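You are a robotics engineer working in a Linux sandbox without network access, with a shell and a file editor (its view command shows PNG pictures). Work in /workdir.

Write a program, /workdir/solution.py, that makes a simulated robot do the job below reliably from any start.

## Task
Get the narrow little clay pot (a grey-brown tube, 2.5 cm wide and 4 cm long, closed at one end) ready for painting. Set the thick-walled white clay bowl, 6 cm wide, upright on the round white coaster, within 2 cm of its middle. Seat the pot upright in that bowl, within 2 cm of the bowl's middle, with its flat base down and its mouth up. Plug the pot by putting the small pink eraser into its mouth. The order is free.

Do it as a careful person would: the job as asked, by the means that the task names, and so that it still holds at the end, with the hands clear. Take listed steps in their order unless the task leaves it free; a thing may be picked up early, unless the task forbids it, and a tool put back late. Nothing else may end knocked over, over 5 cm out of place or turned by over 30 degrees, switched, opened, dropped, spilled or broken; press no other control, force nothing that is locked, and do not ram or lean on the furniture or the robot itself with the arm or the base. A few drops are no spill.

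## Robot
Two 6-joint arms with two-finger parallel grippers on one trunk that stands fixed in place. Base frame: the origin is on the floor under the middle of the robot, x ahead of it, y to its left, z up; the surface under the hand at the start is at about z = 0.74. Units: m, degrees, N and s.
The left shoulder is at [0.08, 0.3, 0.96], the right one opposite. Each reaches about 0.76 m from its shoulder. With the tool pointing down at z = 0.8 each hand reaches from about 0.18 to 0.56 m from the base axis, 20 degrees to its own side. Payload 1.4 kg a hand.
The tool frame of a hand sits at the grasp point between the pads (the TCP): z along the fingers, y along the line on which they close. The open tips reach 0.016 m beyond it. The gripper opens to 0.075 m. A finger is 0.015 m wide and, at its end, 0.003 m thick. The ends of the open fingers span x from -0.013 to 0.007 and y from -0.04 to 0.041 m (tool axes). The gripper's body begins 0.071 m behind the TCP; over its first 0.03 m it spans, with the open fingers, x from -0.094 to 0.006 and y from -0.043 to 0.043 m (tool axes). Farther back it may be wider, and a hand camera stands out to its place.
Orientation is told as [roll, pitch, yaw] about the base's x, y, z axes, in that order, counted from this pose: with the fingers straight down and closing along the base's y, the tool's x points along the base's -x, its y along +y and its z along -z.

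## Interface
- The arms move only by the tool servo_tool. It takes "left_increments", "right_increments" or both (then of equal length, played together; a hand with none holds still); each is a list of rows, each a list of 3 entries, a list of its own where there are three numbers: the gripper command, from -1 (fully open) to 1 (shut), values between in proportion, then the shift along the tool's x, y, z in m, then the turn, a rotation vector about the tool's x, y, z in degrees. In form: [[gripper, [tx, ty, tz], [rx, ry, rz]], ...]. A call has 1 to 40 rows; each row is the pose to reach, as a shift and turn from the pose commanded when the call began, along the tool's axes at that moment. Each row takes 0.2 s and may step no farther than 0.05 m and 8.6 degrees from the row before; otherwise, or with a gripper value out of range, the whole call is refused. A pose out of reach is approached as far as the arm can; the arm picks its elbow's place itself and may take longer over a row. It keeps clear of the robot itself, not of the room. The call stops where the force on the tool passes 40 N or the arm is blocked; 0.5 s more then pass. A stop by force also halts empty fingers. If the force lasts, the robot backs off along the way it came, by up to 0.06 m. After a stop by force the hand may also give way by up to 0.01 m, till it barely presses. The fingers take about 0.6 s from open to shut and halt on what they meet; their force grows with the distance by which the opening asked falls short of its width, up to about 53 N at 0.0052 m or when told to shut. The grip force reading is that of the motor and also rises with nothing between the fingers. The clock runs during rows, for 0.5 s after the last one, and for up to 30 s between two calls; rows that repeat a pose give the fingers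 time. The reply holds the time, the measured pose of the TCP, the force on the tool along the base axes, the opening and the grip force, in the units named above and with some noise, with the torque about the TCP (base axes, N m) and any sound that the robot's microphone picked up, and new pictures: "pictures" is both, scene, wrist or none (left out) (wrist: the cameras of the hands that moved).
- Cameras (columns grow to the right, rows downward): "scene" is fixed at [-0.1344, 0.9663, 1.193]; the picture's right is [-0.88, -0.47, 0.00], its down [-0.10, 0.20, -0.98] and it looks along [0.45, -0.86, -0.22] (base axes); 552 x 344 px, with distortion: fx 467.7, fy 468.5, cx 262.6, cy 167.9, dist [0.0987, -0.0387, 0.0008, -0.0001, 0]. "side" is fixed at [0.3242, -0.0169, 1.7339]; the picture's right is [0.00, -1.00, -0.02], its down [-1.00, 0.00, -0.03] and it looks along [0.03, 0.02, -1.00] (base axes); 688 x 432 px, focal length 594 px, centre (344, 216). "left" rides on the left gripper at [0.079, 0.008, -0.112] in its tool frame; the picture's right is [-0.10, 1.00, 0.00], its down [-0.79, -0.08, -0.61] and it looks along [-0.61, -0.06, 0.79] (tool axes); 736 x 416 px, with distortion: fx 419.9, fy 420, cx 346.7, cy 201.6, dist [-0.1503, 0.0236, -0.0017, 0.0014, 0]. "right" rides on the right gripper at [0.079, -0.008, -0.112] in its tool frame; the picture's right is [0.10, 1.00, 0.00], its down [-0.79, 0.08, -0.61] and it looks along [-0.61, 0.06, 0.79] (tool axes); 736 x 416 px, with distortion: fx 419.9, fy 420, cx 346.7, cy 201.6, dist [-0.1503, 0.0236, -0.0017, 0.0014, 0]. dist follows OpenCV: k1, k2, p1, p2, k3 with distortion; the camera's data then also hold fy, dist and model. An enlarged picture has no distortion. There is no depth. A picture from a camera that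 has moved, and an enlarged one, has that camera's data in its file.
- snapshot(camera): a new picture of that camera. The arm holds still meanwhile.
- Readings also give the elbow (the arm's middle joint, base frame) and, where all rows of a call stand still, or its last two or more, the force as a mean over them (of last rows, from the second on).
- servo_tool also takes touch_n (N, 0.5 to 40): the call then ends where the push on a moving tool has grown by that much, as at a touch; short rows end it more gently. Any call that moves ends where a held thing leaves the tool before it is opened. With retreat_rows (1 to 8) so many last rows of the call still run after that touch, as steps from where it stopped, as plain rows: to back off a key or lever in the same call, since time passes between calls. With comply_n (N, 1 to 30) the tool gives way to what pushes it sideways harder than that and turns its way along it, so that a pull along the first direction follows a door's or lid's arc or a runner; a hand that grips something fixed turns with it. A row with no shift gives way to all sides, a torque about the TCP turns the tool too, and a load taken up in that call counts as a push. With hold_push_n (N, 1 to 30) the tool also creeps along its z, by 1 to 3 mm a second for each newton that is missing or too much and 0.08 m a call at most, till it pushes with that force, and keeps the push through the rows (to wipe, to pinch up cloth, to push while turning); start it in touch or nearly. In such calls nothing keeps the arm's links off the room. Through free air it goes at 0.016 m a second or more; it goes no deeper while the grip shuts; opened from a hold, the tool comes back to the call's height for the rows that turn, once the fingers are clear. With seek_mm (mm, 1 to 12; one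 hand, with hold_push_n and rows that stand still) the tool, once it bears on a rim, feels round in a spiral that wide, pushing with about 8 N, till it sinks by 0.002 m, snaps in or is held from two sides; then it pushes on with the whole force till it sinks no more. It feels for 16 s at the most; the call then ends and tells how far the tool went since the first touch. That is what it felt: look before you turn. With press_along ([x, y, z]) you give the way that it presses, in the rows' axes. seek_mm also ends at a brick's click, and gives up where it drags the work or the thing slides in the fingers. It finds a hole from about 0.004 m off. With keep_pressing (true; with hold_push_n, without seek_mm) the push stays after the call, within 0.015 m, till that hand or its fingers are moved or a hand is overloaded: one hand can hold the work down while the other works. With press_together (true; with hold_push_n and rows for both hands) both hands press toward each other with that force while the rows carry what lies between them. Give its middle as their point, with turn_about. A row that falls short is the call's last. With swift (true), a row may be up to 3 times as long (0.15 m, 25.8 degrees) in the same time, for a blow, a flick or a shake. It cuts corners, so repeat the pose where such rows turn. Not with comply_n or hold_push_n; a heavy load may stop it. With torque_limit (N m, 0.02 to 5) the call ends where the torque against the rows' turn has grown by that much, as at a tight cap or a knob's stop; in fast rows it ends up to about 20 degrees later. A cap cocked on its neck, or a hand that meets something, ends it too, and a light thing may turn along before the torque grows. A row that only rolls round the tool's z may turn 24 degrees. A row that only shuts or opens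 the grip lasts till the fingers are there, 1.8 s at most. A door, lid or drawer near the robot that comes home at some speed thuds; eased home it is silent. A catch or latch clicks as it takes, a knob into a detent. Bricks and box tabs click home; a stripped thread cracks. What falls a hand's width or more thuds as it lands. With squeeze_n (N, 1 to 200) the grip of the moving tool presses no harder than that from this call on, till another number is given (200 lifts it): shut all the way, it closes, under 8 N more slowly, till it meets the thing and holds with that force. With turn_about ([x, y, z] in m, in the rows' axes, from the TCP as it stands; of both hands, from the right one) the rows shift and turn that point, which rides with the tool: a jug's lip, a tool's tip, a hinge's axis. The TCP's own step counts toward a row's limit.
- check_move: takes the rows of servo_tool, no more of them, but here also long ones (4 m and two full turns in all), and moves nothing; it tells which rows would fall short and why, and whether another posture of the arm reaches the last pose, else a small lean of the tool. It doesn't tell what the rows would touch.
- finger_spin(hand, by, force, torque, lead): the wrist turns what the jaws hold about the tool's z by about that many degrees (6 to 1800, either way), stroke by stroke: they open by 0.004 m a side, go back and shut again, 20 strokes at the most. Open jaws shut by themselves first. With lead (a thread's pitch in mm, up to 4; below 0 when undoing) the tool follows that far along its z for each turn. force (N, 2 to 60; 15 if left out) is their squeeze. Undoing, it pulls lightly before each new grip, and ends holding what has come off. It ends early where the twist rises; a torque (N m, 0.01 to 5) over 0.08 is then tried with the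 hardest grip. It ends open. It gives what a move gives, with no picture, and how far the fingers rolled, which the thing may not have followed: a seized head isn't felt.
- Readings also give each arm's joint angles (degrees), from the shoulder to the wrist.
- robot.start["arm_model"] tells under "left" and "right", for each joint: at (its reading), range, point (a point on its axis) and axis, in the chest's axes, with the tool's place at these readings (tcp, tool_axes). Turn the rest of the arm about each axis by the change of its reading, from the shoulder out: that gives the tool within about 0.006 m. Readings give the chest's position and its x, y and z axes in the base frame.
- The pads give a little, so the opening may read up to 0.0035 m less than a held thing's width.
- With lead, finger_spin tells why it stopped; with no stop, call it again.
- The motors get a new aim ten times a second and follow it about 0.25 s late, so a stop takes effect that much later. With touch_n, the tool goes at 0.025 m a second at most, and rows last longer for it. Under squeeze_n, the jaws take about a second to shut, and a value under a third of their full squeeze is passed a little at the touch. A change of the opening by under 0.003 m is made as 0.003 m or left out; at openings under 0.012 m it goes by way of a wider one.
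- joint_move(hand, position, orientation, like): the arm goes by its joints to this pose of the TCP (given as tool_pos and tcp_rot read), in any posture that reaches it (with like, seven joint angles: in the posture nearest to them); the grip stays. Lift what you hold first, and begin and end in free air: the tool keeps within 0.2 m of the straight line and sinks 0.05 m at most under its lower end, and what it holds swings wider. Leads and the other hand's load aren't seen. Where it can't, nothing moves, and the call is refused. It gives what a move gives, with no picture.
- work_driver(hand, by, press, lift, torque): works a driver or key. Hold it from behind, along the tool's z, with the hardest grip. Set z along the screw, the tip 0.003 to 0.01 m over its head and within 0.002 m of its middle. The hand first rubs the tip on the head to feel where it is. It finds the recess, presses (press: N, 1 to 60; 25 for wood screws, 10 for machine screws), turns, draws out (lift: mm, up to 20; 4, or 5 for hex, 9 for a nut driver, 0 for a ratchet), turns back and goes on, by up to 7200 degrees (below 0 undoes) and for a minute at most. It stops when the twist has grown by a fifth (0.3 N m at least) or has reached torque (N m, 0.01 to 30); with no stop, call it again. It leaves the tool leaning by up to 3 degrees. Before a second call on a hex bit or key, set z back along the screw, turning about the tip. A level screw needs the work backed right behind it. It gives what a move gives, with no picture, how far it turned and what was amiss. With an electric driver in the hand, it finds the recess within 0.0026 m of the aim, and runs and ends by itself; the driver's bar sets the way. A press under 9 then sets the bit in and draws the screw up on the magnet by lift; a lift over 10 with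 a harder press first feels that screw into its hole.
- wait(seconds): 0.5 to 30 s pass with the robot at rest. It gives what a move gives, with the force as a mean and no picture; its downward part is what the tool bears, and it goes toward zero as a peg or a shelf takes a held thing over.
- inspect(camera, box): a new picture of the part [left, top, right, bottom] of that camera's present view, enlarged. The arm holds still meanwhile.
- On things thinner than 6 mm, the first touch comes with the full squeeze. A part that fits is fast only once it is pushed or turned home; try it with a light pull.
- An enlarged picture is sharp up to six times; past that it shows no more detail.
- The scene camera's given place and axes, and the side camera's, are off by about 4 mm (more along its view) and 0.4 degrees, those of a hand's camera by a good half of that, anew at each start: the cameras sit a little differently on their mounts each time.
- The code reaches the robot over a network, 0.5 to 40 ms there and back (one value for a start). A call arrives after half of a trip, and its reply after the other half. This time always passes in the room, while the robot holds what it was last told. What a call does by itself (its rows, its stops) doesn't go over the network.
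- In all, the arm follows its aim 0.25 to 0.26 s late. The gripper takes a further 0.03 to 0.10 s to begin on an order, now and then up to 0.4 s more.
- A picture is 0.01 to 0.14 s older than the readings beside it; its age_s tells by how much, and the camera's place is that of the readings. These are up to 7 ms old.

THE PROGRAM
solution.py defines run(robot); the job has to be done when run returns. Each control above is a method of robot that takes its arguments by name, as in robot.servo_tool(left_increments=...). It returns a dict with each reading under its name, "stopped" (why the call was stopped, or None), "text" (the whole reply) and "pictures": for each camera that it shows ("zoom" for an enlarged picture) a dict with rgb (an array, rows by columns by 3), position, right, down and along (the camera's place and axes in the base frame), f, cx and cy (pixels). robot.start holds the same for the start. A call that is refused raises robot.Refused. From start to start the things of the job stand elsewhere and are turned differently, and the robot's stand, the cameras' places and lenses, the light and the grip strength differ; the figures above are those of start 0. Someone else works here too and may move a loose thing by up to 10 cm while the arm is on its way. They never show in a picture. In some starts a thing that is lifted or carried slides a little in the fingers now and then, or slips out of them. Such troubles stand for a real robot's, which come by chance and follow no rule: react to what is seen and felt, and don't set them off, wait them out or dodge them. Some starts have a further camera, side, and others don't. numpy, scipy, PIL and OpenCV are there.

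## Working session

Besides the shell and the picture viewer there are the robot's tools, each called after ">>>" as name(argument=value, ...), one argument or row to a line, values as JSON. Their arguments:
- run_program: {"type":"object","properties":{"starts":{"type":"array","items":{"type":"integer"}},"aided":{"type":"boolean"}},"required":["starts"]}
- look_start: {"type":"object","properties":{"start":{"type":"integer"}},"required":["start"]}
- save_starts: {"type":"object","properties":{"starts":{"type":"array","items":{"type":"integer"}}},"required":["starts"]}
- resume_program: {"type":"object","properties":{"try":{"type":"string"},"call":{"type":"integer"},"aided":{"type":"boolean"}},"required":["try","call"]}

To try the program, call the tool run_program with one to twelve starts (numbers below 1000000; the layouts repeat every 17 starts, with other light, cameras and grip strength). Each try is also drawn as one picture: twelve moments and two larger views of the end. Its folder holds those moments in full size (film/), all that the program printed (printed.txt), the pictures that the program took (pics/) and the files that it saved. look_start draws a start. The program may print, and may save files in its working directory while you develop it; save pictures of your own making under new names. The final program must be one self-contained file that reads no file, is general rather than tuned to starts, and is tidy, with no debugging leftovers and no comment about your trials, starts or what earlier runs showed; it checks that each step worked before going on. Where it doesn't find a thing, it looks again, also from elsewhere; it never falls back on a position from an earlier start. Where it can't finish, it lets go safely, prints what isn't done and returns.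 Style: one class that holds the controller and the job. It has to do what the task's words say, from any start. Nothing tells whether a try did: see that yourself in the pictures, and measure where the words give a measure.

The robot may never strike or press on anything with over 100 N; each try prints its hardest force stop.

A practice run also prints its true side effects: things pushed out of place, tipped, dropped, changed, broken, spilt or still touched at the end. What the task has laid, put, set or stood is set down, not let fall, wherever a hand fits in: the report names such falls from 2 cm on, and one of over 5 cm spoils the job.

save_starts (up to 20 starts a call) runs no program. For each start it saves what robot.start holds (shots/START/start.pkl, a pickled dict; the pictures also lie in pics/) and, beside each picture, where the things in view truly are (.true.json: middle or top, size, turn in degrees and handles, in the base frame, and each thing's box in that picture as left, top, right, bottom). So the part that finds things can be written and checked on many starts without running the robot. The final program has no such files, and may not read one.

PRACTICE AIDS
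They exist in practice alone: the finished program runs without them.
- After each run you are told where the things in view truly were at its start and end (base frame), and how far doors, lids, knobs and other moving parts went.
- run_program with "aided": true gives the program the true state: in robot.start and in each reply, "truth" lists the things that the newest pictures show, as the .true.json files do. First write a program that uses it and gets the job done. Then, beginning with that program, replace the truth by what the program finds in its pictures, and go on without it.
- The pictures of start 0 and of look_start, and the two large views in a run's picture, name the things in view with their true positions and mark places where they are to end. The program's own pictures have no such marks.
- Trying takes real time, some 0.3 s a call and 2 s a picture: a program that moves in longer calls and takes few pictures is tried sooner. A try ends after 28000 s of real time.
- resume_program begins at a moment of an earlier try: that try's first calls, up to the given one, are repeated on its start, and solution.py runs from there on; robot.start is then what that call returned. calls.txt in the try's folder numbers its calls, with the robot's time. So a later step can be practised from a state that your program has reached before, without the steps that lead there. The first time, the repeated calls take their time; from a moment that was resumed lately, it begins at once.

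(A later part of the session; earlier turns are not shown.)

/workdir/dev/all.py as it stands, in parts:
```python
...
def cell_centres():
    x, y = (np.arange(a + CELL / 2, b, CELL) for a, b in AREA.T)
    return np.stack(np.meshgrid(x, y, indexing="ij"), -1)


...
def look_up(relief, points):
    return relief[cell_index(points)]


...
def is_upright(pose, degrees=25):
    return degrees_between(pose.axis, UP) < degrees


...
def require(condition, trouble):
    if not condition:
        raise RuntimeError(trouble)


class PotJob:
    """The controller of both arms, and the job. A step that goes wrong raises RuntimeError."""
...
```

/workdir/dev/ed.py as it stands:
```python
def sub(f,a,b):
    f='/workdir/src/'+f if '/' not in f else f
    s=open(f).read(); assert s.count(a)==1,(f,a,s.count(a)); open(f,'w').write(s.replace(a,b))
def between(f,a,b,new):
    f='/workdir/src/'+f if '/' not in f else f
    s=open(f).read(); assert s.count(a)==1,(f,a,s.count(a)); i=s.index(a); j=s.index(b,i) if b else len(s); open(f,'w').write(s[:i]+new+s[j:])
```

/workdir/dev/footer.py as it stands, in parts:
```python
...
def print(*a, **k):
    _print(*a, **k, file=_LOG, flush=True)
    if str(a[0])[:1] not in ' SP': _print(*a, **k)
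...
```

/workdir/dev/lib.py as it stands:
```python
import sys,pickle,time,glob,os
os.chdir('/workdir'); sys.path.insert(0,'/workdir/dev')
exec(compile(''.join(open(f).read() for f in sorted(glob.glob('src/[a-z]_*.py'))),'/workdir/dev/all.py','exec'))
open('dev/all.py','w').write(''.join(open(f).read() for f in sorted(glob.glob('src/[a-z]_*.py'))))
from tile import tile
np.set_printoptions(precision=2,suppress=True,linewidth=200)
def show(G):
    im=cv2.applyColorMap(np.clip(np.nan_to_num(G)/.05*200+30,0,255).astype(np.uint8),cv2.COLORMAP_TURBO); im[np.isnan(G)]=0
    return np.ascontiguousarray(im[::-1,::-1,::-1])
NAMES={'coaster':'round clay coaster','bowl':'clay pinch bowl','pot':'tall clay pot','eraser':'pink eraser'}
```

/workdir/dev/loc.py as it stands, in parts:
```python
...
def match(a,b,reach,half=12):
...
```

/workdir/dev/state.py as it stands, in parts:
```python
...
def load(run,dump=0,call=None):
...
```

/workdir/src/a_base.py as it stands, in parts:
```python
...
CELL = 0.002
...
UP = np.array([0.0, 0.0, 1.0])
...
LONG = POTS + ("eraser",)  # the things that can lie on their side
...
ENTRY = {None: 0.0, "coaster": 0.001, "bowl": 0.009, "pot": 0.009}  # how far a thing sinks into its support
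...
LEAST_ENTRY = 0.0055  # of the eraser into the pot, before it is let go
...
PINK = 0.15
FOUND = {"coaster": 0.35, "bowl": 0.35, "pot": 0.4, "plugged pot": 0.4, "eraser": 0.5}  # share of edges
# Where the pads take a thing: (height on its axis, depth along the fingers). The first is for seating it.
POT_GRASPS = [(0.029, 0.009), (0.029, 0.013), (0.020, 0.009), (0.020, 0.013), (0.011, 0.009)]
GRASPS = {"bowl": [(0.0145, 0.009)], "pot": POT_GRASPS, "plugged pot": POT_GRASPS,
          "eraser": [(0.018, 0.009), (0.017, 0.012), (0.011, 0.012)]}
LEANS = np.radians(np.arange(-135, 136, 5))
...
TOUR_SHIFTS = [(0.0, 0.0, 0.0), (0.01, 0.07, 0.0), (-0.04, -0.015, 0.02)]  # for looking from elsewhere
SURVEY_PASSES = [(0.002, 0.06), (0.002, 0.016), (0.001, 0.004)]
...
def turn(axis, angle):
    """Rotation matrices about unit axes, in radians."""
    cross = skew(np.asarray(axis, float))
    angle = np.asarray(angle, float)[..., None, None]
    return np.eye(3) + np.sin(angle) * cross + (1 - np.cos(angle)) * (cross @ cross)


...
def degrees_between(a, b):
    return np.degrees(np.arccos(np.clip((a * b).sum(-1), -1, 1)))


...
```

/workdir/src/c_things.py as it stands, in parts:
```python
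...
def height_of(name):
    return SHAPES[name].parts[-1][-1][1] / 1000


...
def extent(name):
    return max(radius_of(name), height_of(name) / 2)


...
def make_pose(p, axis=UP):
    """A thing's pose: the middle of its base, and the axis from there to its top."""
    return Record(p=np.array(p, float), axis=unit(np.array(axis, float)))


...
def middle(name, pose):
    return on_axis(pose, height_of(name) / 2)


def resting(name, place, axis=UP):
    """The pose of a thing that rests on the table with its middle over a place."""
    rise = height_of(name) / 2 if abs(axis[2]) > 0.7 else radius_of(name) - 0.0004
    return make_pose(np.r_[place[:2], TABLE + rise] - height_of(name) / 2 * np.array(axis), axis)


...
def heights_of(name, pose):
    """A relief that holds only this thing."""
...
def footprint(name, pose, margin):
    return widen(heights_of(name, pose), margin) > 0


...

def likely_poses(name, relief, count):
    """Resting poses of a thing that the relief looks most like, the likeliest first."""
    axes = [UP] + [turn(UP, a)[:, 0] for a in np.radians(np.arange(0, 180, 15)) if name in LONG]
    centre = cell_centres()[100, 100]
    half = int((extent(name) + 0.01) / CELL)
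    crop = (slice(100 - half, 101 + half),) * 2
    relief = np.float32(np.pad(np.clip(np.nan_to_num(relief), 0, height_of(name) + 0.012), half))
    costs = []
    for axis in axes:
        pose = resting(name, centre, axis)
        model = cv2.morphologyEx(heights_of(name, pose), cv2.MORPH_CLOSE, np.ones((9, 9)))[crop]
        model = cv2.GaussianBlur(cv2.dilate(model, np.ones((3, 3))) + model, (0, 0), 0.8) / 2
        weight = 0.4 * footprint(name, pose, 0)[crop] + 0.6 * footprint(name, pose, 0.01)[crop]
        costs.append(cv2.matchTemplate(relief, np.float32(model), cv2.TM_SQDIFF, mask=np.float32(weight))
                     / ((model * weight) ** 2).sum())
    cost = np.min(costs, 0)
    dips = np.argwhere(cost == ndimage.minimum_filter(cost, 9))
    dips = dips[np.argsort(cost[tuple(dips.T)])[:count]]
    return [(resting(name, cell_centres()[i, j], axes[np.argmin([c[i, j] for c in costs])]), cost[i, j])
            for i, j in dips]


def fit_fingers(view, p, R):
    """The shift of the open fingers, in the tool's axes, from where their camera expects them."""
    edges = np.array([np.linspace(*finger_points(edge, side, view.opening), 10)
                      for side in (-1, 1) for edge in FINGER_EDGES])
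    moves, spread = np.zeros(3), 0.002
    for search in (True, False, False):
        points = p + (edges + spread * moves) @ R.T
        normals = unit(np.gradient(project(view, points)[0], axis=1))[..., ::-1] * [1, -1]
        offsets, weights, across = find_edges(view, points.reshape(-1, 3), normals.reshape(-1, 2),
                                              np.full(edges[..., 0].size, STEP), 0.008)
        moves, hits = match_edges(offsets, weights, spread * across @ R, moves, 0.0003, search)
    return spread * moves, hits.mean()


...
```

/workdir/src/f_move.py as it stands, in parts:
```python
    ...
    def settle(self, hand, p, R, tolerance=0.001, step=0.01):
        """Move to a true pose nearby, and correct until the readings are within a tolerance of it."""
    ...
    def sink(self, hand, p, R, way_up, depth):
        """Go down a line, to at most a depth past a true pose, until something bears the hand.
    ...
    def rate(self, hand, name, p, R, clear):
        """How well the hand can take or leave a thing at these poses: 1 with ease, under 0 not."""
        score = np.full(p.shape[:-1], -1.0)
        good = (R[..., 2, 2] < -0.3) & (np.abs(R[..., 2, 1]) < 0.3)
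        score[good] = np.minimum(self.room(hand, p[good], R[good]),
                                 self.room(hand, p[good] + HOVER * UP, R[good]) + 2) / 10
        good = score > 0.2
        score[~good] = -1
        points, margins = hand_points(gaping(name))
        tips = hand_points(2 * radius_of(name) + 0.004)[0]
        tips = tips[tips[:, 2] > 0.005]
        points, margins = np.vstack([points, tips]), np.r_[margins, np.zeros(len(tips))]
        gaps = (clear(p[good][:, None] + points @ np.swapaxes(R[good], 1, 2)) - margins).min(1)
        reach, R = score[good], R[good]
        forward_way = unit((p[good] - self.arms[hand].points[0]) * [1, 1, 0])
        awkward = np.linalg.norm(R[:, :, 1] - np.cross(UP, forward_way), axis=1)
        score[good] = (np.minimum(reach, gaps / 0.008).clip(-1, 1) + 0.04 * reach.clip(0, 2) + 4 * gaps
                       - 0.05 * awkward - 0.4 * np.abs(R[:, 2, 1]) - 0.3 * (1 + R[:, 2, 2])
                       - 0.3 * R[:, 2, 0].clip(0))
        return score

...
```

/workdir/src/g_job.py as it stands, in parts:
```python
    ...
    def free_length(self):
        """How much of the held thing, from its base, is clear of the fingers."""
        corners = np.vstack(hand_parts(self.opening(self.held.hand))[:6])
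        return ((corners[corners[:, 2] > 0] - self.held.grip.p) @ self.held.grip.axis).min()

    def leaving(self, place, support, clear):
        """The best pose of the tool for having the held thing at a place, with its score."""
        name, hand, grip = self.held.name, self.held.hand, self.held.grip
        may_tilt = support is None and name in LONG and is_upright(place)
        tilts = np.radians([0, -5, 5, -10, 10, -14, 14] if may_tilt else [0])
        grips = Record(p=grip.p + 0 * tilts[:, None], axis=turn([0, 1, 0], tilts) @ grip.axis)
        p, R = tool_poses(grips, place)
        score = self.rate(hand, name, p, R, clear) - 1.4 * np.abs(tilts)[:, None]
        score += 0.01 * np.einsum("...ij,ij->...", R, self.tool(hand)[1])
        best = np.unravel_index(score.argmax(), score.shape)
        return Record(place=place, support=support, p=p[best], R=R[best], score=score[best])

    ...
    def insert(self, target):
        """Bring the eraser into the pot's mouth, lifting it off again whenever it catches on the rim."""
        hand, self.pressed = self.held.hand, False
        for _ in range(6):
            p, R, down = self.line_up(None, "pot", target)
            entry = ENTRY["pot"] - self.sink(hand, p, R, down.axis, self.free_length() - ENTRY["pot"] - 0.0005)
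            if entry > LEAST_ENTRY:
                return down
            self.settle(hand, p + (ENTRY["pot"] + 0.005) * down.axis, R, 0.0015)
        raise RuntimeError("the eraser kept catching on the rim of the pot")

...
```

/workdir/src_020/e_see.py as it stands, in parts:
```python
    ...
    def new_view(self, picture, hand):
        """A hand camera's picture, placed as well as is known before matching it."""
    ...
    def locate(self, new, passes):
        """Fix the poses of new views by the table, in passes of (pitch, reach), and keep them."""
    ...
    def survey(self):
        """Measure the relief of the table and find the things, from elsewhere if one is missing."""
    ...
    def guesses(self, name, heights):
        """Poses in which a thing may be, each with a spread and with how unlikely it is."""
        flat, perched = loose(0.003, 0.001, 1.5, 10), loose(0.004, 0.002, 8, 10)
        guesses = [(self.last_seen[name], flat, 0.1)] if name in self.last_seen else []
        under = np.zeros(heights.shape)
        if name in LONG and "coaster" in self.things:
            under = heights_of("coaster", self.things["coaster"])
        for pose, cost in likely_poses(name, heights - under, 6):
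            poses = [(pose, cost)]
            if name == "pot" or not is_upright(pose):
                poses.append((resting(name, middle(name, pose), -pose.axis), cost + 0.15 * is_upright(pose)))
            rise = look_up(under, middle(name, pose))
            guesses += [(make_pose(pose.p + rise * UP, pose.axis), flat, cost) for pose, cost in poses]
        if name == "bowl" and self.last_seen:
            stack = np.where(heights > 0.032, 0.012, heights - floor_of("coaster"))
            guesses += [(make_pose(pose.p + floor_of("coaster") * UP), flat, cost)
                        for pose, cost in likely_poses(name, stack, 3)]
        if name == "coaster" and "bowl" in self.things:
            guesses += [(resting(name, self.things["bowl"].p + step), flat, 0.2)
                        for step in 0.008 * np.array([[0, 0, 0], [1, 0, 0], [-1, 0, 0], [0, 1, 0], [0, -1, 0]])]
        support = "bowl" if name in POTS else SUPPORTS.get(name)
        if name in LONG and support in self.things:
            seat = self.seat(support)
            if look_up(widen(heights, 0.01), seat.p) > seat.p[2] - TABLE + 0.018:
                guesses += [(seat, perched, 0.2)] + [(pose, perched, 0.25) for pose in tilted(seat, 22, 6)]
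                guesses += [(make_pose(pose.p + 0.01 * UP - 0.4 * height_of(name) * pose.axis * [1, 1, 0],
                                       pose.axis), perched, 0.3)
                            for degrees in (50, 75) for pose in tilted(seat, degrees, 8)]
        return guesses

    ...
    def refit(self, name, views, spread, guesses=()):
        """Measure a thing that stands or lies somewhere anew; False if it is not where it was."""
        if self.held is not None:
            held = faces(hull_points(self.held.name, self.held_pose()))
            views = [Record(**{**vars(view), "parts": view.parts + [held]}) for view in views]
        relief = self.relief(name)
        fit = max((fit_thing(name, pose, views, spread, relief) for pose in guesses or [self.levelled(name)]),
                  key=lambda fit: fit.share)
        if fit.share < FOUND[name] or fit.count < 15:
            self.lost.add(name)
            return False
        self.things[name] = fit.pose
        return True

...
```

View /tmp/b.png

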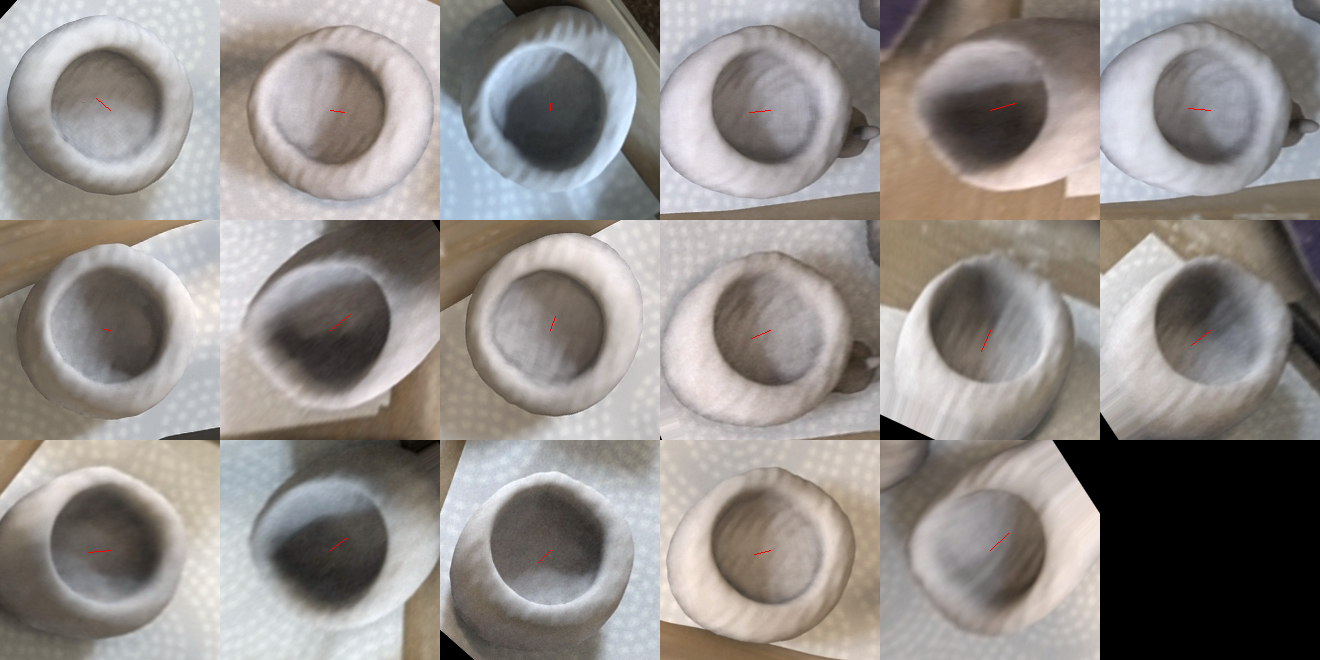

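```bash
cd /workdir && python - <<'E'
import glob,re,numpy as np,collections
S=collections.defaultdict(list)
for f in glob.glob('runs/019*/log.txt')+glob.glob('runs/02[02]*/log.txt'):
    L=open(f).read().split('\n'); grp={}; stage=''
    for i,l in enumerate(L):
        m=re.match(r'\s+fit#(\d+) (.*?) share (\S+) n (\d+)',l)
        if m: 
            if float(m[3])>grp.get(m[2],(0,))[0]: grp[m[2]]=(float(m[3]),int(m[4]),f[5:-8],int(m[1]))
        else:
            for k,v in grp.items(): S[k,stage].append(v+('T' if 'Trouble' in l else '',))
            grp={}
            if l.startswith('PLAN'): stage='pick'
            if l.startswith(' PICKED'): stage='carry'
            if l.startswith('  sink'): stage='sunk'
            if l.startswith('  fingers') and stage=='sunk': stage='verify'
for k in sorted(S):
    v=sorted(S[k]); print(k,len(v),'median',v[len(v)//2][0],[x for x in v[:4]])
E
grep -h "find" runs/02[02]*/log.txt | awk '{n=$2; if($2=="plugged"){n="ppot";s=$6}else s=$5; split(s,a,"-"); print n,a[1],a[2]}' | sort | awk '{c[$1]++; if(c[$1]<4)print}'
```

```text
('bowl', 'carry') 135 median 0.71 [(0.52, 172, '022_start3', 36, ''), (0.56, 111, '019_start7', 17, ''), (0.6, 174, '022_start3', 40, ''), (0.61, 120, '020_start5', 37, '')]
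('bowl', 'pick') 68 median 0.68 [(0.57, 106, '022_start16', 47, ''), (0.57, 127, '022_start12', 63, ''), (0.59, 124, '019_start1', 24, ''), (0.6, 131, '020_start5', 34, '')]
('bowl', 'verify') 52 median 0.73 [(0.68, 230, '022_start8', 54, ''), (0.69, 148, '022_start16', 121, ''), (0.69, 174, '022_start12', 104, ''), (0.69, 237, '022_start12', 74, '')]
('coaster', 'carry') 35 median 0.61 [(0.53, 136, '019_start7', 24, ''), (0.54, 153, '020_start11', 48, ''), (0.57, 141, '022_start3', 46, ''), (0.57, 157, '020_start6', 65, '')]
('coaster', 'verify') 51 median 0.56 [(0.42, 85, '022_start14', 73, ''), (0.46, 157, '019_start10', 80, ''), (0.46, 170, '022_start8', 121, ''), (0.48, 70, '020_start6', 99, '')]
('eraser', 'carry') 120 median 0.84 [(0.72, 52, '022_start13', 15, ''), (0.74, 81, '020_start0', 98, ''), (0.75, 84, '020_start0', 40, ''), (0.75, 86, '020_start0', 65, '')]
('eraser', 'pick') 84 median 0.94 [(0.79, 67, '022_start4', 78, ''), (0.82, 67, '022_start4', 77, ''), (0.82, 68, '022_start4', 79, ''), (0.88, 71, '020_start5', 21, '')]
('eraser', 'sunk') 19 median 0.86 [(0.81, 93, '019_start10', 26, ''), (0.82, 93, '020_start6', 42, ''), (0.83, 90, '019_start10', 30, ''), (0.83, 91, '020_start6', 46, '')]
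('eraser', 'verify') 9 median 0.89 [(0.86, 145, '022_start9', 10, ''), (0.87, 130, '022_start12', 33, ''), (0.87, 147, '022_start16', 29, ''), (0.89, 142, '022_start4', 75, '')]
('plugged pot', 'carry') 119 median 0.76 [(0.65, 154, '022_start12', 120, ''), (0.65, 164, '022_start12', 116, ''), (0.65, 170, '022_start12', 112, ''), (0.68, 88, '019_start10', 55, '')]
('plugged pot', 'pick') 119 median 0.71 [(0.58, 113, '022_start14', 41, ''), (0.58, 115, '022_start4', 147, ''), (0.6, 99, '022_start8', 90, ''), (0.6, 123, '019_start1', 70, '')]
('plugged pot', 'verify') 37 median 0.71 [(0.4, 204, '022_start3', 69, 'T'), (0.67, 221, '019_start1', 86, ''), (0.68, 207, '020_start0', 166, ''), (0.68, 208, '022_start15', 107, '')]
('pot', 'carry') 153 median 0.75 [(0.21, 277, '022_start12', 26, 'T'), (0.48, 99, '020_start11', 3, ''), (0.51, 213, '019_start3', 53, ''), (0.54, 220, '019_start3', 39, '')]
('pot', 'pick') 79 median 0.75 [(0.63, 117, '022_start12', 11, ''), (0.63, 117, '022_start12', 12, ''), (0.68, 84, '020_start3', 2, ''), (0.69, 116, '022_start13', 2, '')]
('pot', 'sunk') 16 median 0.77 [(0.71, 212, '019_start10', 32, ''), (0.72, 211, '019_start10', 28, ''), (0.74, 257, '022_start15', 34, ''), (0.75, 254, '022_start4', 64, '')]
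('pot', 'verify') 38 median 0.77 [(0.51, 282, '019_start3', 13, ''), (0.65, 309, '022_start8', 18, ''), (0.69, 306, '019_start10', 8, ''), (0.71, 269, '022_start14', 8, '')]
bowl 0.52 0.04
bowl 0.53 0.05
bowl 0.54 0.05
coaster 0.45 0.07
coaster 0.49 0.13
coaster 0.50 0.04
eraser 0.48 0.15
eraser 0.51 0.23
eraser 0.79 0.17
pot 0.57 0.04
pot 0.59 0.03
pot 0.61 0.03
ppot 0.45 0.06
ppot 0.46 0.06
ppot 0.55 0.04
```

```bash
cd /workdir && grep "find plugged\|find eraser [A-Za-z]* | 0\.[45]" runs/02[02]*/log.txt runs/019*/log.txt| cut -c1-230; grep -h "plug top" runs/02[02]*/log.txt | awk '{printf "%s ",$3}'
```

```text
runs/020_start0/log.txt:   find plugged pot True | 0.55-0.04 n782 [587 -61 764] t0 | 0.41-0.23 n871 [422 259 751] t90 | 0.37-0.20 n720 [482 272 752] t90
runs/020_start11/log.txt:   find plugged pot True | 0.45-0.06 n758 [544  83 764] t1 | 0.47-0.22 n578 [591 319 752] t90 | 0.40-0.18 n461 [632 206 751] t90
runs/020_start11/log.txt:   find plugged pot True | 0.46-0.06 n762 [544  84 764] t1 | 0.40-0.18 n467 [624 204 751] t90 | 0.32-0.18 n564 [629 198 752] t89
runs/020_start6/log.txt:   find plugged pot True | 0.60-0.07 n758 [642  94 764] t1 | 0.41-0.22 n664 [531 330 753] t90 | 0.35-0.22 n794 [500 209 751] t90
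runs/022_start12/log.txt:   find eraser False | 0.48-0.15 n452 [588 172 746] t90 | 0.42-0.15 n452 [586 172 746] t90 | 0.41-0.22 n329 [699 359 748] t90
runs/022_start12/log.txt:   find eraser False | 0.51-0.23 n255 [435 250 745] t89 | 0.41-0.25 n433 [517 156 747] t90 | 0.38-0.23 n353 [699 359 747] t90
runs/022_start12/log.txt:   find plugged pot True | 0.68-0.10 n756 [560 230 763] t1 | 0.36-0.19 n446 [457 241 751] t90 | 0.31-0.21 n527 [471 230 751] t90
runs/022_start3/log.txt:   find plugged pot True | 0.73-0.30 n729 [513 -81 775] t62 | 0.45-0.20 n621 [522 274 752] t90 | 0.49-0.30 n732 [510 -77 781] t54
43.3 43.2 46.1 42.7 41.3 40.1 39.7 40.4 40.8 42.0 41.6 42.6 None 45.7 46.5 46.6 43.9 43.0 43.5 43.6 None 45.1 43.5 45.0 44.2 45.2 44.9 45.4 41.3 41.0 41.8 46.2 41.6 46.1 41.1 41.3 48.7 None 42.8 44.6 44.4 43.7 45.4 43.3 None 43.7 42.6 44.0 40.1 41.3 40.8 44.1 50.9 45.5 
```

```bash
cd /workdir && grep "find\|SURVEY\|plug top\|Trouble" runs/022_start12/log.txt | sed 's/  */ /g' | cut -c1-200 | head -14; grep -c "find" runs/022*/log.txt; cat dev/resurvey.py
```

```text
 find bowl True | 0.63-0.05 n728 [448 238 749] t1 | 0.35-0.21 n743 [701 339 750] t1 | 0.35-0.48 n737 [463 4 750] t0
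 find coaster True | 0.62-0.09 n952 [440 64 743] t0 | 0.25-0.20 n734 [446 240 743] t1 | 0.24-0.20 n550 [446 229 743] t1
 find pot True | 0.68-0.05 n975 [472 6 752] t89 | 0.54-0.05 n976 [472 6 752] t90 | 0.36-0.18 n468 [455 241 751] t90
 find eraser False | 0.48-0.15 n452 [588 172 746] t90 | 0.42-0.15 n452 [586 172 746] t90 | 0.41-0.22 n329 [699 359 748] t90
 find bowl True | 0.62-0.14 n704 [448 238 749] t1 | 0.37-0.21 n729 [702 339 750] t1 | 0.37-0.49 n731 [463 3 750] t0
 find coaster True | 0.67-0.08 n955 [440 64 743] t0 | 0.25-0.20 n637 [446 229 743] t1 | 0.24-0.20 n690 [447 243 742] t0
 find pot True | 0.70-0.07 n909 [472 6 752] t89 | 0.57-0.07 n982 [472 6 752] t90 | 0.31-0.20 n878 [534 -99 759] t1
 find eraser False | 0.51-0.23 n255 [435 250 745] t89 | 0.41-0.25 n433 [517 156 747] t90 | 0.38-0.23 n353 [699 359 747] t90
 find bowl True | 0.62-0.05 n752 [448 238 749] t1 | 0.33-0.22 n730 [700 338 750] t1 | 0.26-0.34 n739 [462 379 750] t0
 find coaster True | 0.68-0.10 n949 [440 64 743] t0 | 0.27-0.20 n767 [447 242 743] t1 | 0.29-0.23 n905 [661 304 743] t0
 find pot True | 0.66-0.05 n937 [472 6 752] t89 | 0.56-0.05 n985 [473 6 752] t90 | 0.31-0.20 n656 [457 227 751] t90
 find eraser True | 0.91-0.08 n417 [583 173 751] t0 | 0.40-0.22 n363 [699 359 748] t90 | 0.39-0.24 n449 [514 156 747] t90
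SURVEY {'bowl': array([448.6, 238.3, 749.7]), 'coaster': array([440.6, 64.3, 743.5]), 'pot': (array([472.7, 6.2, 752.3]), array([0., 1., 0.])), 'eraser': array([583.1, 173.1, 751.9])} seats {'left': a
Trouble: the pot was not where it had been
runs/022_start12/log.txt:19
runs/022_start13/log.txt:4
runs/022_start14/log.txt:4
runs/022_start15/log.txt:4
runs/022_start16/log.txt:4
runs/022_start3/log.txt:11
runs/022_start4/log.txt:8
runs/022_start8/log.txt:4
runs/022_start9/log.txt:4
from lib import *
ims=[]
for run in ['005_start3','005_start11','005_start14','005_start15','005_start4','005_start10']:
    L=pickle.load(open(f'runs/{run}/log.pkl','rb')); S=[(r,s) for t,r,s in L if t=='survey']
    J=PotJob(Record(start=L[0][1])); it=iter(S)
    def glide(*a,**k): J.cur,J.reading=next(it)
    J.glide=glide; J.travel=lambda *a:0; J.robot.snapshot=lambda camera:{'pictures':J.cur['pictures']}
    t0=time.time(); J.survey(TOUR); t1=time.time()
    J.reading=L[0][1]
    im=show(J.relief())
    for sp,c in J.spots:
        i,j=cell_index(sp); cv2.putText(im,'%.1f'%c,(im.shape[1]-j-10,im.shape[0]-i+4),0,.35,(255,255,255))
    ims.append(im)
    del J.glide,J.travel,J.robot,J.cur; pickle.dump(vars(J),open(f'runs/{run}/job.pkl','wb'))
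tile(ims,'view/a.png',3,500)
```

```bash
cd /workdir && cat runs/022_start12/pics/007_left.json | head -c 900; echo; python - <<'E'
import sys; sys.path.insert(0,'dev')
from ed import *
between('c_things.py','def likely_poses(','def fit_fingers(','''def likely_poses(name, relief, axes, count):
    """Resting poses of a thing, with one of these axes, that the relief looks most like, and their costs."""
    centre = cell_centres()[100, 100]
    half = int((extent(name) + 0.01) / CELL)
    crop = (slice(100 - half, 101 + half),) * 2
    relief = np.float32(np.pad(np.clip(np.nan_to_num(relief), 0, height_of(name) + 0.012), half))
    costs = []
    for axis in axes:
        pose = resting(name, centre, axis)
        model = cv2.morphologyEx(heights_of(name, pose), cv2.MORPH_CLOSE, np.ones((9, 9)))[crop]
        model = cv2.GaussianBlur(cv2.dilate(model, np.ones((3, 3))) + model, (0, 0), 0.8) / 2
        weight = 0.4 * footprint(name, pose, 0)[crop] + 0.6 * footprint(name, pose, 0.01)[crop]
        costs.append(cv2.matchTemplate(relief, np.float32(model), cv2.TM_SQDIFF, mask=np.float32(weight))
                     / ((model * weight) ** 2).sum())
    cost = np.min(costs, 0)
    dips = np.argwhere(cost == ndimage.minimum_filter(cost, 9))
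    dips = dips[np.argsort(cost[tuple(dips.T)])[:count]]
    return [(resting(name, cell_centres()[i, j], axes[np.argmin([c[i, j] for c in costs])]), cost[i, j])
            for i, j in dips]


''')
between('e_see.py','        for pose, cost in likely_poses(name, heights - under, 6):','        if name == "bowl" and self.last_seen','''        poses = likely_poses(name, heights - under, [UP], 5)
        if name in LONG:
            poses += likely_poses(name, heights - under, turn(UP, np.radians(np.arange(0, 180, 15)))[:, :, 0], 5)
            poses += [(resting(name, middle(name, pose), -pose.axis), cost + 0.15 * is_upright(pose))
                      for pose, cost in poses if name == "pot" or not is_upright(pose)]
        guesses += [(make_pose(pose.p + look_up(under, middle(name, pose)) * UP, pose.axis), flat, cost)
                    for pose, cost in poses]
''')
sub('e_see.py','likely_poses(name, stack, 3)','likely_poses(name, stack, [UP], 3)')
sub('a_base.py','''FOUND = {"coaster": 0.35, "bowl": 0.35, "pot": 0.4, "plugged pot": 0.4, "eraser": 0.5}  # share of edges
''','''# The share of a thing's edges that a fit has to find: from afar or in the fingers, and from close by.
FOUND = {"coaster": 0.35, "bowl": 0.35, "pot": 0.4, "plugged pot": 0.4, "eraser": 0.5}
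CONFIRMED = {"coaster": 0.35, "bowl": 0.45, "pot": 0.49, "plugged pot": 0.49, "eraser": 0.58}
''')
sub('e_see.py','if fit.share < FOUND[name] or fit.count < 15:','if fit.share < CONFIRMED[name] or fit.count < 15:')
sub('a_base.py','"eraser": [(0.018, 0.009),','"eraser": [(0.019, 0.009),')
sub('g_job.py','''if may_tilt else [0])''','''if may_tilt else [0, -3, 3])''')
between('g_job.py','            entry = ENTRY["pot"] - self.sink(','            self.settle(hand, p + (ENTRY','''            free = self.free_length()
            require(free > LEAST_ENTRY, "the eraser is held too low to go into the pot")
            entry = ENTRY["pot"] - self.sink(hand, p, R, down.axis, free - ENTRY["pot"] - 0.0005)
            if entry > min(LEAST_ENTRY, free - 0.002):
                return down
''')
sub('f_move.py','+ 0.04 * reach.clip(0, 2)','+ 0.06 * reach.clip(0, 2)')
E
cat > dev/replay.py <<'E'
import sys,json; sys.path.insert(0,'/workdir/dev')
from lib import *
def tours(run):
    """lists of (hand, picture, reading) for each tour of a run"""
    C=pickle.load(open(f'runs/{run}/cmd.pkl','rb')); P=[f for f in sorted(glob.glob(f'runs/{run}/pics/*.png'),key=lambda f:int(os.path.basename(f).split('_')[0])) if '/000_' not in f]
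    S=[];reading=None;last=None
    for n,a,r in C:
        if 'left_tool_pos' in r: reading=r; last=n
        if n in('snapshot','inspect'): S.append((n,a['camera'],reading,last))
    assert len(S)==len(P),(len(S),len(P))
    T=[(h,f,r) for (n,h,r,last),f in zip(S,P) if n=='snapshot' and last=='servo_tool']
    return [T[k:k+18] for k in range(0,len(T),18)]
def pic(f):
    d=json.load(open(f[:-4]+'.json')); d['rgb']=cv2.imread(f)[...,::-1].copy(); return d
def job(run):
    s=int(run.split('start')[1]); return PotJob(Record(start=pickle.load(open('/workdir/shots/%d/start.pkl'%(s if s<37 else 0),'rb'))))
def play(J,T):
    V=[]
    for h,f,r in T: J.reading=r; V.append(J.new_view(pic(f),h))
    J.locate(V,SURVEY_PASSES); return V
if __name__=='__main__':
    for run in sys.argv[1:]:
        for T in tours(run)[:3 if '12' in run[3:] else 1]:
            J=job(run); V=play(J,T); J.tour=lambda s:V; TOUR_SHIFTS[1:]=[]; t0=time.time()
            try: J.survey()
            except RuntimeError as e: print(e)
            print(run,{k:(np.int32(middle(k,v)*1e3).tolist(),int(degrees_between(v.axis,UP))) for k,v in J.things.items()},len(J.spots),'%.0f s'%(time.time()-t0),flush=True)
E
python dev/replay.py 022_start12
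```

```text
{"position": [0.3368, 0.3008, 1.0923], "right": [0.0971, 0.9952, 0.013], "down": [0.7063, -0.0781, 0.7036], "along": [0.7013, -0.0592, -0.7104], "f": 419.9, "cx": 346.7, "cy": 201.6, "fy": 420.0, "dist": [-0.1503, 0.0236, -0.0017, 0.0014, 0], "model": "radial", "age_s": 0.024}
022_start12 {'bowl': ([448, 238, 749], 0), 'coaster': ([440, 64, 743], 0), 'pot': ([472, 6, 752], 89), 'eraser': ([583, 173, 751], 0)} 20 9 s
022_start12 {'bowl': ([448, 238, 749], 0), 'coaster': ([440, 63, 743], 0), 'pot': ([472, 5, 752], 89), 'eraser': ([583, 172, 751], 0)} 20 9 s
022_start12 {'bowl': ([449, 238, 749], 0), 'coaster': ([441, 64, 743], 0), 'pot': ([473, 5, 752], 89), 'eraser': ([583, 172, 751], 0)} 20 10 s
```

```bash
cd /workdir && sh dev/build.sh && wc -l solution.py src/* && cat dev/build.sh && cat src/g_job.py
```

```text
2017 solution.py
  2017 solution.py
   508 src/a_base.py
   150 src/b_relief.py
   290 src/c_things.py
    75 src/d_head.py
   276 src/e_see.py
   283 src/f_move.py
   313 src/g_job.py
  3912 total
cd /workdir; cat src/[a-z]_*.py > solution.py; [ "$1" = final ] || cat dev/footer.py >> solution.py; python -m py_compile solution.py && wc -l solution.py

    # ------------------------------------------------------------ carrying

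    def pick(self, plan):
        """Take a thing as planned, and lift it."""
        name, hand = plan.name, plan.hand

        def grasp_pose():
            pose = self.things[name]
            axes = turn_onto(plan.R @ plan.grip.axis, pose.axis) @ plan.R
            return pose.p - axes @ plan.grip.p, axes

        self.park(self.other(hand))
        self.set_fingers(hand, gaping(name))
        p, R = grasp_pose()
        self.travel(hand, p + HOVER * UP, R)
        for rise in (HOVER, 0.018, 0):
            for _ in range(3):
                self.settle(hand, p + rise * UP, R, 0.0012 + 0.1 * rise)
                view, = self.look([hand], middle(name, self.things[name]))
                spread = loose(0.002, 0.0005 if view.located else 0.0015, 0.7, 4)
                require(self.refit(name, [view], spread), f"the {name} was not where it had been")
                p, R = grasp_pose()
                miss = np.abs(p + rise * UP - self.tool(hand)[0]).max()
                if miss < 0.002 + 0.1 * rise:
                    break
            require(miss < 0.005 + 0.1 * rise, f"the fingers did not get to the {name}")
        self.set_fingers(hand, 0, squeeze_n=SQUEEZE)
        require(abs(self.opening(hand) - 2 * radius_of(name) + 0.002) < 0.006, f"the {name} was missed")
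        self.last_seen[name] = self.things.pop(name)
        grip = in_tool(self.last_seen[name], *self.tool(hand))
        centre, axis = middle(name, grip) * [1, 0, 1], unit(grip.axis * [1, 0, 1])
        self.held = Record(name=name, hand=hand, width=self.opening(hand), plan=plan, tries=0,
                           grip=make_pose(centre - axis * height_of(name) / 2, axis))
        self.raise_hand(hand, 0.02)

    def measure_held(self, own, observer=None):
        """The true pose of the held thing, which may have slid in the fingers; None if unseen."""
        name, hand = self.held.name, self.held.hand
        p, R = self.tool(hand)
        views = [own] + [observer] * (observer is not None and own.located)
        sliding = block_diag(R, R) @ np.diag([0.002, 0.0007, 0.002, 0.02, 0.09 if name in LONG else 0.03, 0.02])
        relief, expected = self.relief(), self.held_pose()
        fit = fit_thing(name, expected, views, sliding, relief)
        if fit.share < FOUND[name] + 0.15:
            pads = p + R @ [PAD_MIDDLE, 0, 0.009]
            for swing in turn(R[:, 1], np.radians([0, -18, 18])):
                for drop in (0.0, 0.005):
                    guess = make_pose(pads + swing @ (expected.p - pads) - drop * UP, swing @ expected.axis)
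                    other = fit_thing(name, guess, views, sliding, relief)
                    fit = other if other.share > fit.share + 0.05 else fit
        if fit.share < FOUND[name]:
            return None
        self.held.grip = in_tool(fit.pose, p, R)
        if observer is not None and not own.located:
            seen = fit_thing(name, fit.pose, [observer], loose(0.003, 0.003, 1.5), relief)
            if seen.share > FOUND[name] and seen.count > 15:
                return seen.pose
        return fit.pose

    def free_length(self):
        """How much of the held thing, from its base, is clear of the fingers."""
        corners = np.vstack(hand_parts(self.opening(self.held.hand))[:6])
        return ((corners[corners[:, 2] > 0] - self.held.grip.p) @ self.held.grip.axis).min()

    def leaving(self, place, support, clear):
        """The best pose of the tool for having the held thing at a place, with its score."""
        name, hand, grip = self.held.name, self.held.hand, self.held.grip
        may_tilt = support is None and name in LONG and is_upright(place)
        tilts = np.radians([0, -5, 5, -10, 10, -14, 14] if may_tilt else [0, -3, 3])
        grips = Record(p=grip.p + 0 * tilts[:, None], axis=turn([0, 1, 0], tilts) @ grip.axis)
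        p, R = tool_poses(grips, place)
        score = self.rate(hand, name, p, R, clear) - 1.4 * np.abs(tilts)[:, None]
        score += 0.01 * np.einsum("...ij,ij->...", R, self.tool(hand)[1])
        best = np.unravel_index(score.argmax(), score.shape)
        return Record(place=place, support=support, p=p[best], R=R[best], score=score[best])

    def is_ready_for(self, name):
        """Whether the held thing can go onto its support now."""
        if self.lost:
            return False
        if name == "eraser":
            return is_standing(self.things["pot"]) and LEAST_ENTRY + 0.001 < self.free_length() < 0.0155
        return name == "bowl" or self.is_seated("bowl", "coaster")

    def destination(self):
        """Where the held thing goes: as planned if that still works, else to the handiest free place."""
        name, plan = self.held.name, self.held.plan
        clear = self.clearance_for(name)
        way = None
        if plan.stop is None and self.held.tries < 3 and self.is_ready_for(name):
            way = self.leaving(self.seat(SUPPORTS[name]), SUPPORTS[name], clear)
        elif plan.stop is not None and self.held.tries == 0:
            way = self.leaving(plan.stop, None, clear)
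        if way is not None and way.score > min(plan.value, 0.4) - 0.3:
            return way
        ways = [(self.leaving(stop, None, clear), cost + 0.3 * (not is_upright(stop)))
                for stop, cost in self.stops(name, self.held_pose())]
        require(ways, f"no free place was found for the {name}")
        way, _ = max(ways, key=lambda option: option[0].score - option[1])
        require(way.score > -0.35, f"no place in reach was found for the {name}")
        return way

    def line_up(self, place, support, target):
        """Bring the held thing, as both cameras see it, just over its place.

        Returns the pose of the tool, and of the thing, for when it is down."""
        name, hand = self.held.name, self.held.hand
        near, gap = ENTRY[support] + 0.004, ENTRY[support] + 0.022
        for leeway in np.linspace(0.7, 2.7, 9).clip(1):
            own, observer = self.look([hand, self.other(hand)], target)
            pose = self.measure_held(own, observer)
            require(pose is not None or support is None, f"the {name} could not be made out in the fingers")
            pose = pose or self.held_pose()
            if support is None:
                low = pose.p[2] - hull_points(name, pose)[:, 2].min()
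                down, way_up = make_pose(np.r_[place.p[:2], TABLE + low], pose.axis), UP
            else:
                spread = loose(0.002, 0.0007, 1.5 if support == "pot" else 0.5)
                require(self.refit(support, [own] * own.located + [observer], spread),
                        f"the {support} was not where it had been")
                down = self.seat(support)
                way_up = down.axis
            p, R = self.tool(hand)
            askew = degrees_between(pose.axis, down.axis) > (1 if gap > near else 2.5)
            turning = turn_onto(pose.axis, down.axis) if askew else np.eye(3)
            p, R = down.p + turning @ (p - pose.p), turning @ R
            height = (pose.p - down.p) @ way_up
            aside = apart(pose.p, down.p + height * way_up)
            if aside < leeway * AIM[support] and height < near + 0.003:
                return p, R, down
            if aside < 0.006 or support is None:
                gap = near
            self.settle(hand, p + gap * way_up, R, min(0.7 * AIM[support], 0.002), 0.006)
        raise RuntimeError(f"the {name} could not be lined up with its place")

    def lower(self, way, target):
        """Lower the held thing until its place bears it. Returns its pose there."""
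        p, R, down = self.line_up(way.place, way.support, target)
        if self.sink(self.held.hand, p, R, down.axis if way.support else UP, 0.0005) > 0.004:
            self.shunned += [down.p] * (way.support is None)
            raise RuntimeError(f"something was in the way of the {self.held.name}")
        return down

    def insert(self, target):
        """Bring the eraser into the pot's mouth, lifting it off again whenever it catches on the rim."""
        hand, self.pressed = self.held.hand, False
        for _ in range(6):
            p, R, down = self.line_up(None, "pot", target)
            free = self.free_length()
            require(free > LEAST_ENTRY, "the eraser is held too low to go into the pot")
            entry = ENTRY["pot"] - self.sink(hand, p, R, down.axis, free - ENTRY["pot"] - 0.0005)
            if entry > min(LEAST_ENTRY, free - 0.002):
                return down
            self.settle(hand, p + (ENTRY["pot"] + 0.005) * down.axis, R, 0.0015)
        raise RuntimeError("the eraser kept catching on the rim of the pot")

    def put(self):
        """Set the held thing down, on its support or on the table, and see how it rests."""
        name, hand = self.held.name, self.held.hand
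        self.park(self.other(hand))
        self.measure_held(*self.look([hand], middle(name, self.held_pose())))
        way = self.destination()
        self.held.tries += 1
        self.travel(hand, way.p + (ENTRY[way.support] + 0.022) * UP, way.R)
        target = way.place.p + (ENTRY[way.support] + 0.007) * UP
        outlook = self.outlook(self.other(hand), target, way.R @ SIGHT)
        if outlook is not None:
            self.travel(self.other(hand), *outlook)
        down = self.insert(target) if way.support == "pot" else self.lower(way, target)
        self.things[name] = make_pose(down.p, UP if way.support is None and is_upright(down) else down.axis)
        self.let_go()
        self.verify(name, way.support)

    def let_go(self):
        name, hand = self.held.name, self.held.hand
        self.held = None
        self.set_fingers(hand, gaping(name))
        self.raise_hand(hand, HOVER)

    def verify(self, name, support):
        """See that a thing rests where it was left, and what is under it too."""
        name = "pot" if support == "pot" else name
        pose = self.things[name]
        views = self.look(HANDS, middle(name, pose))
        guesses = [pose] + tilted(pose, 11, 6) if support == "bowl" else []
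        require(self.refit(name, views, loose(0.002, 0.002, 4, 5), guesses), f"the {name} did not stay in place")
        for under in {"coaster": ["coaster"], "bowl": ["bowl", "coaster"]}.get(support, []):
            require(self.refit(under, views, loose(0.002, 0.001, 0.5)), f"the {under} did not stay in place")
        if support == "pot" or name == "plugged pot":
            self.check_plug(views)
            require(not self.missing(), "the eraser did not stay in the pot")
        if support == "bowl":
            pot = self.things[self.pot]
            offset = (on_axis(pot, 0.018) - self.things["bowl"].p) * [1, 1, 0]
            self.level_offset = unit(offset) * min(np.linalg.norm(offset), 0.005)
            self.allowed_tilt = min(self.allowed_tilt + 2.5, 13)

    def press_plug(self):
        """Push the eraser deeper into the pot with the tips of the shut fingers."""
        plan = self.plan("eraser", self.things["eraser"])
        pot, hand, R = self.things["pot"], plan.hand, plan.R
        tips = np.array(FINGER_PARTS[0]) * [1, 0, 1] @ R.T
        p = on_axis(pot, FLUSH - 0.004) - tips[(tips @ pot.axis).argmin()]
        self.park(self.other(hand))
        self.travel(hand, p + HOVER * pot.axis, R)
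        require(self.refit("pot", self.look([hand], on_axis(pot, 0.03)), loose(0.002, 0.0005, 0.5)),
                "the pot was not where it had been")
        p += self.things["pot"].p - pot.p
        self.set_fingers(hand, 0)
        self.settle(hand, p + 0.016 * pot.axis, R)
        self.sink(hand, p, R, pot.axis, 0)
        self.pressed = True
        self.raise_hand(hand, HOVER)
        self.set_fingers(hand, FULL_OPENING)
        self.verify("eraser", "pot")

    # ------------------------------------------------------------ the job

    def seat(self, support):
        """The pose in which the next thing belongs on a support."""
        pose = self.things[support]
        if support == "pot":
            return make_pose(on_axis(pose, height_of("pot") - ENTRY["pot"]), pose.axis)
        return make_pose(on_axis(pose, floor_of(support)) + self.level_offset * (support == "bowl"))

    def is_seated(self, name, support):
        if name not in self.things or support not in self.things:
            return False
        pose, seat = self.things[name], self.seat(support)
        if name == "eraser":
            return apart(pose.p, seat.p) < 0.003 and pose.p[2] < seat.p[2] + 0.006 and is_upright(pose, 15)
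        return (apart(pose.p, self.things[support].p) < 0.012 and abs(pose.p[2] - seat.p[2]) < 0.005
                and is_upright(pose, max(self.allowed_tilt, 6.5)))

    def undone(self):
        steps = {"the pot is not plugged with the eraser": self.pot == "plugged pot",
                 "the bowl is not on the coaster": self.is_seated("bowl", "coaster"),
                 "the pot is not upright in the bowl": self.is_seated(self.pot, "bowl")}
        return [step for step, done in steps.items() if not done]

    def next_carry(self):
        """The pot is stood on the table and plugged there, where it is steady; then comes the stack."""
        pot, bowl = self.things[self.pot], self.seat("coaster")
        bowl_set = self.is_seated("bowl", "coaster")
        if self.pot == "plugged pot" and bowl_set:
            return self.plan(self.pot, self.seat("bowl"))
        standing = is_standing(pot)
        bowl = self.things["bowl"] if bowl_set else bowl
        if self.pot == "pot" or not standing:
            plan = self.plan(self.pot, make_pose(on_axis(bowl, floor_of("bowl"))), standing, heights_of("bowl", bowl))
            if plan.stop is not None:
                return plan
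        name = "eraser" if self.pot == "pot" else "bowl"
        return self.plan(name, self.seat(SUPPORTS[name]))

    def withdraw(self):
        """After a trouble, open the hands that hold nothing and lift both clear."""
        for hand in HANDS:
            if self.tool(hand)[0][2] < TABLE + 0.12:
                if not self.holds(hand) and self.grips[hand] == 1:
                    self.set_fingers(hand, min(self.opening(hand) + 0.015, FULL_OPENING))
                self.raise_hand(hand, 0.03 if self.holds(hand) else HOVER)

    def set_down(self):
        """Lower what is held onto the table, where it is or else where it was taken, and let go."""
        name, hand = self.held.name, self.held.hand
        places = [self.held_pose().p] + [spot for spot, _ in self.spots]
        occupied = widen(self.relief(), radius_of(name) + 0.025) > 0.008
        place = min(places, key=lambda place: look_up(occupied, place) + apart(place[:2], places[0][:2]))
        p, R = self.tool(hand)
        p = p + np.r_[place[:2] - places[0][:2], TABLE - hull_points(name, self.held_pose())[:, 2].min()]
        self.travel(hand, p + 0.025 * UP, R)
        self.sink(hand, p, R, UP, 0.004)
        self.let_go()

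    def work(self):
        """Find the things and do what is left of the job. What is held is put down first."""
        self.withdraw()
        for _ in range(MOST_STEPS):
            if self.held is not None:
                self.put()
            elif not self.surveyed:
                self.survey()
            elif not self.undone():
                return
            elif self.is_seated("eraser", "pot") and not self.pressed:
                self.press_plug()
            else:
                self.pick(self.next_carry())

    def attempt(self, step, *arguments):
        try:
            step(*arguments)
        except (RuntimeError, self.robot.Refused) as trouble:
            print("Trouble:", trouble)
            self.surveyed = False
            return False
        return True

    def run(self):
        for _ in range(MOST_TROUBLES):
            if self.attempt(self.work):
                break
        if self.held is not None and not self.attempt(self.set_down) and self.held is not None:
            self.attempt(self.let_go)
        for hand in HANDS:
            self.attempt(self.park, hand)
        print("Not done: " + "; ".join(self.undone()) if self.undone() else "Done.")


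def run(robot):
    PotJob(robot).run()
```

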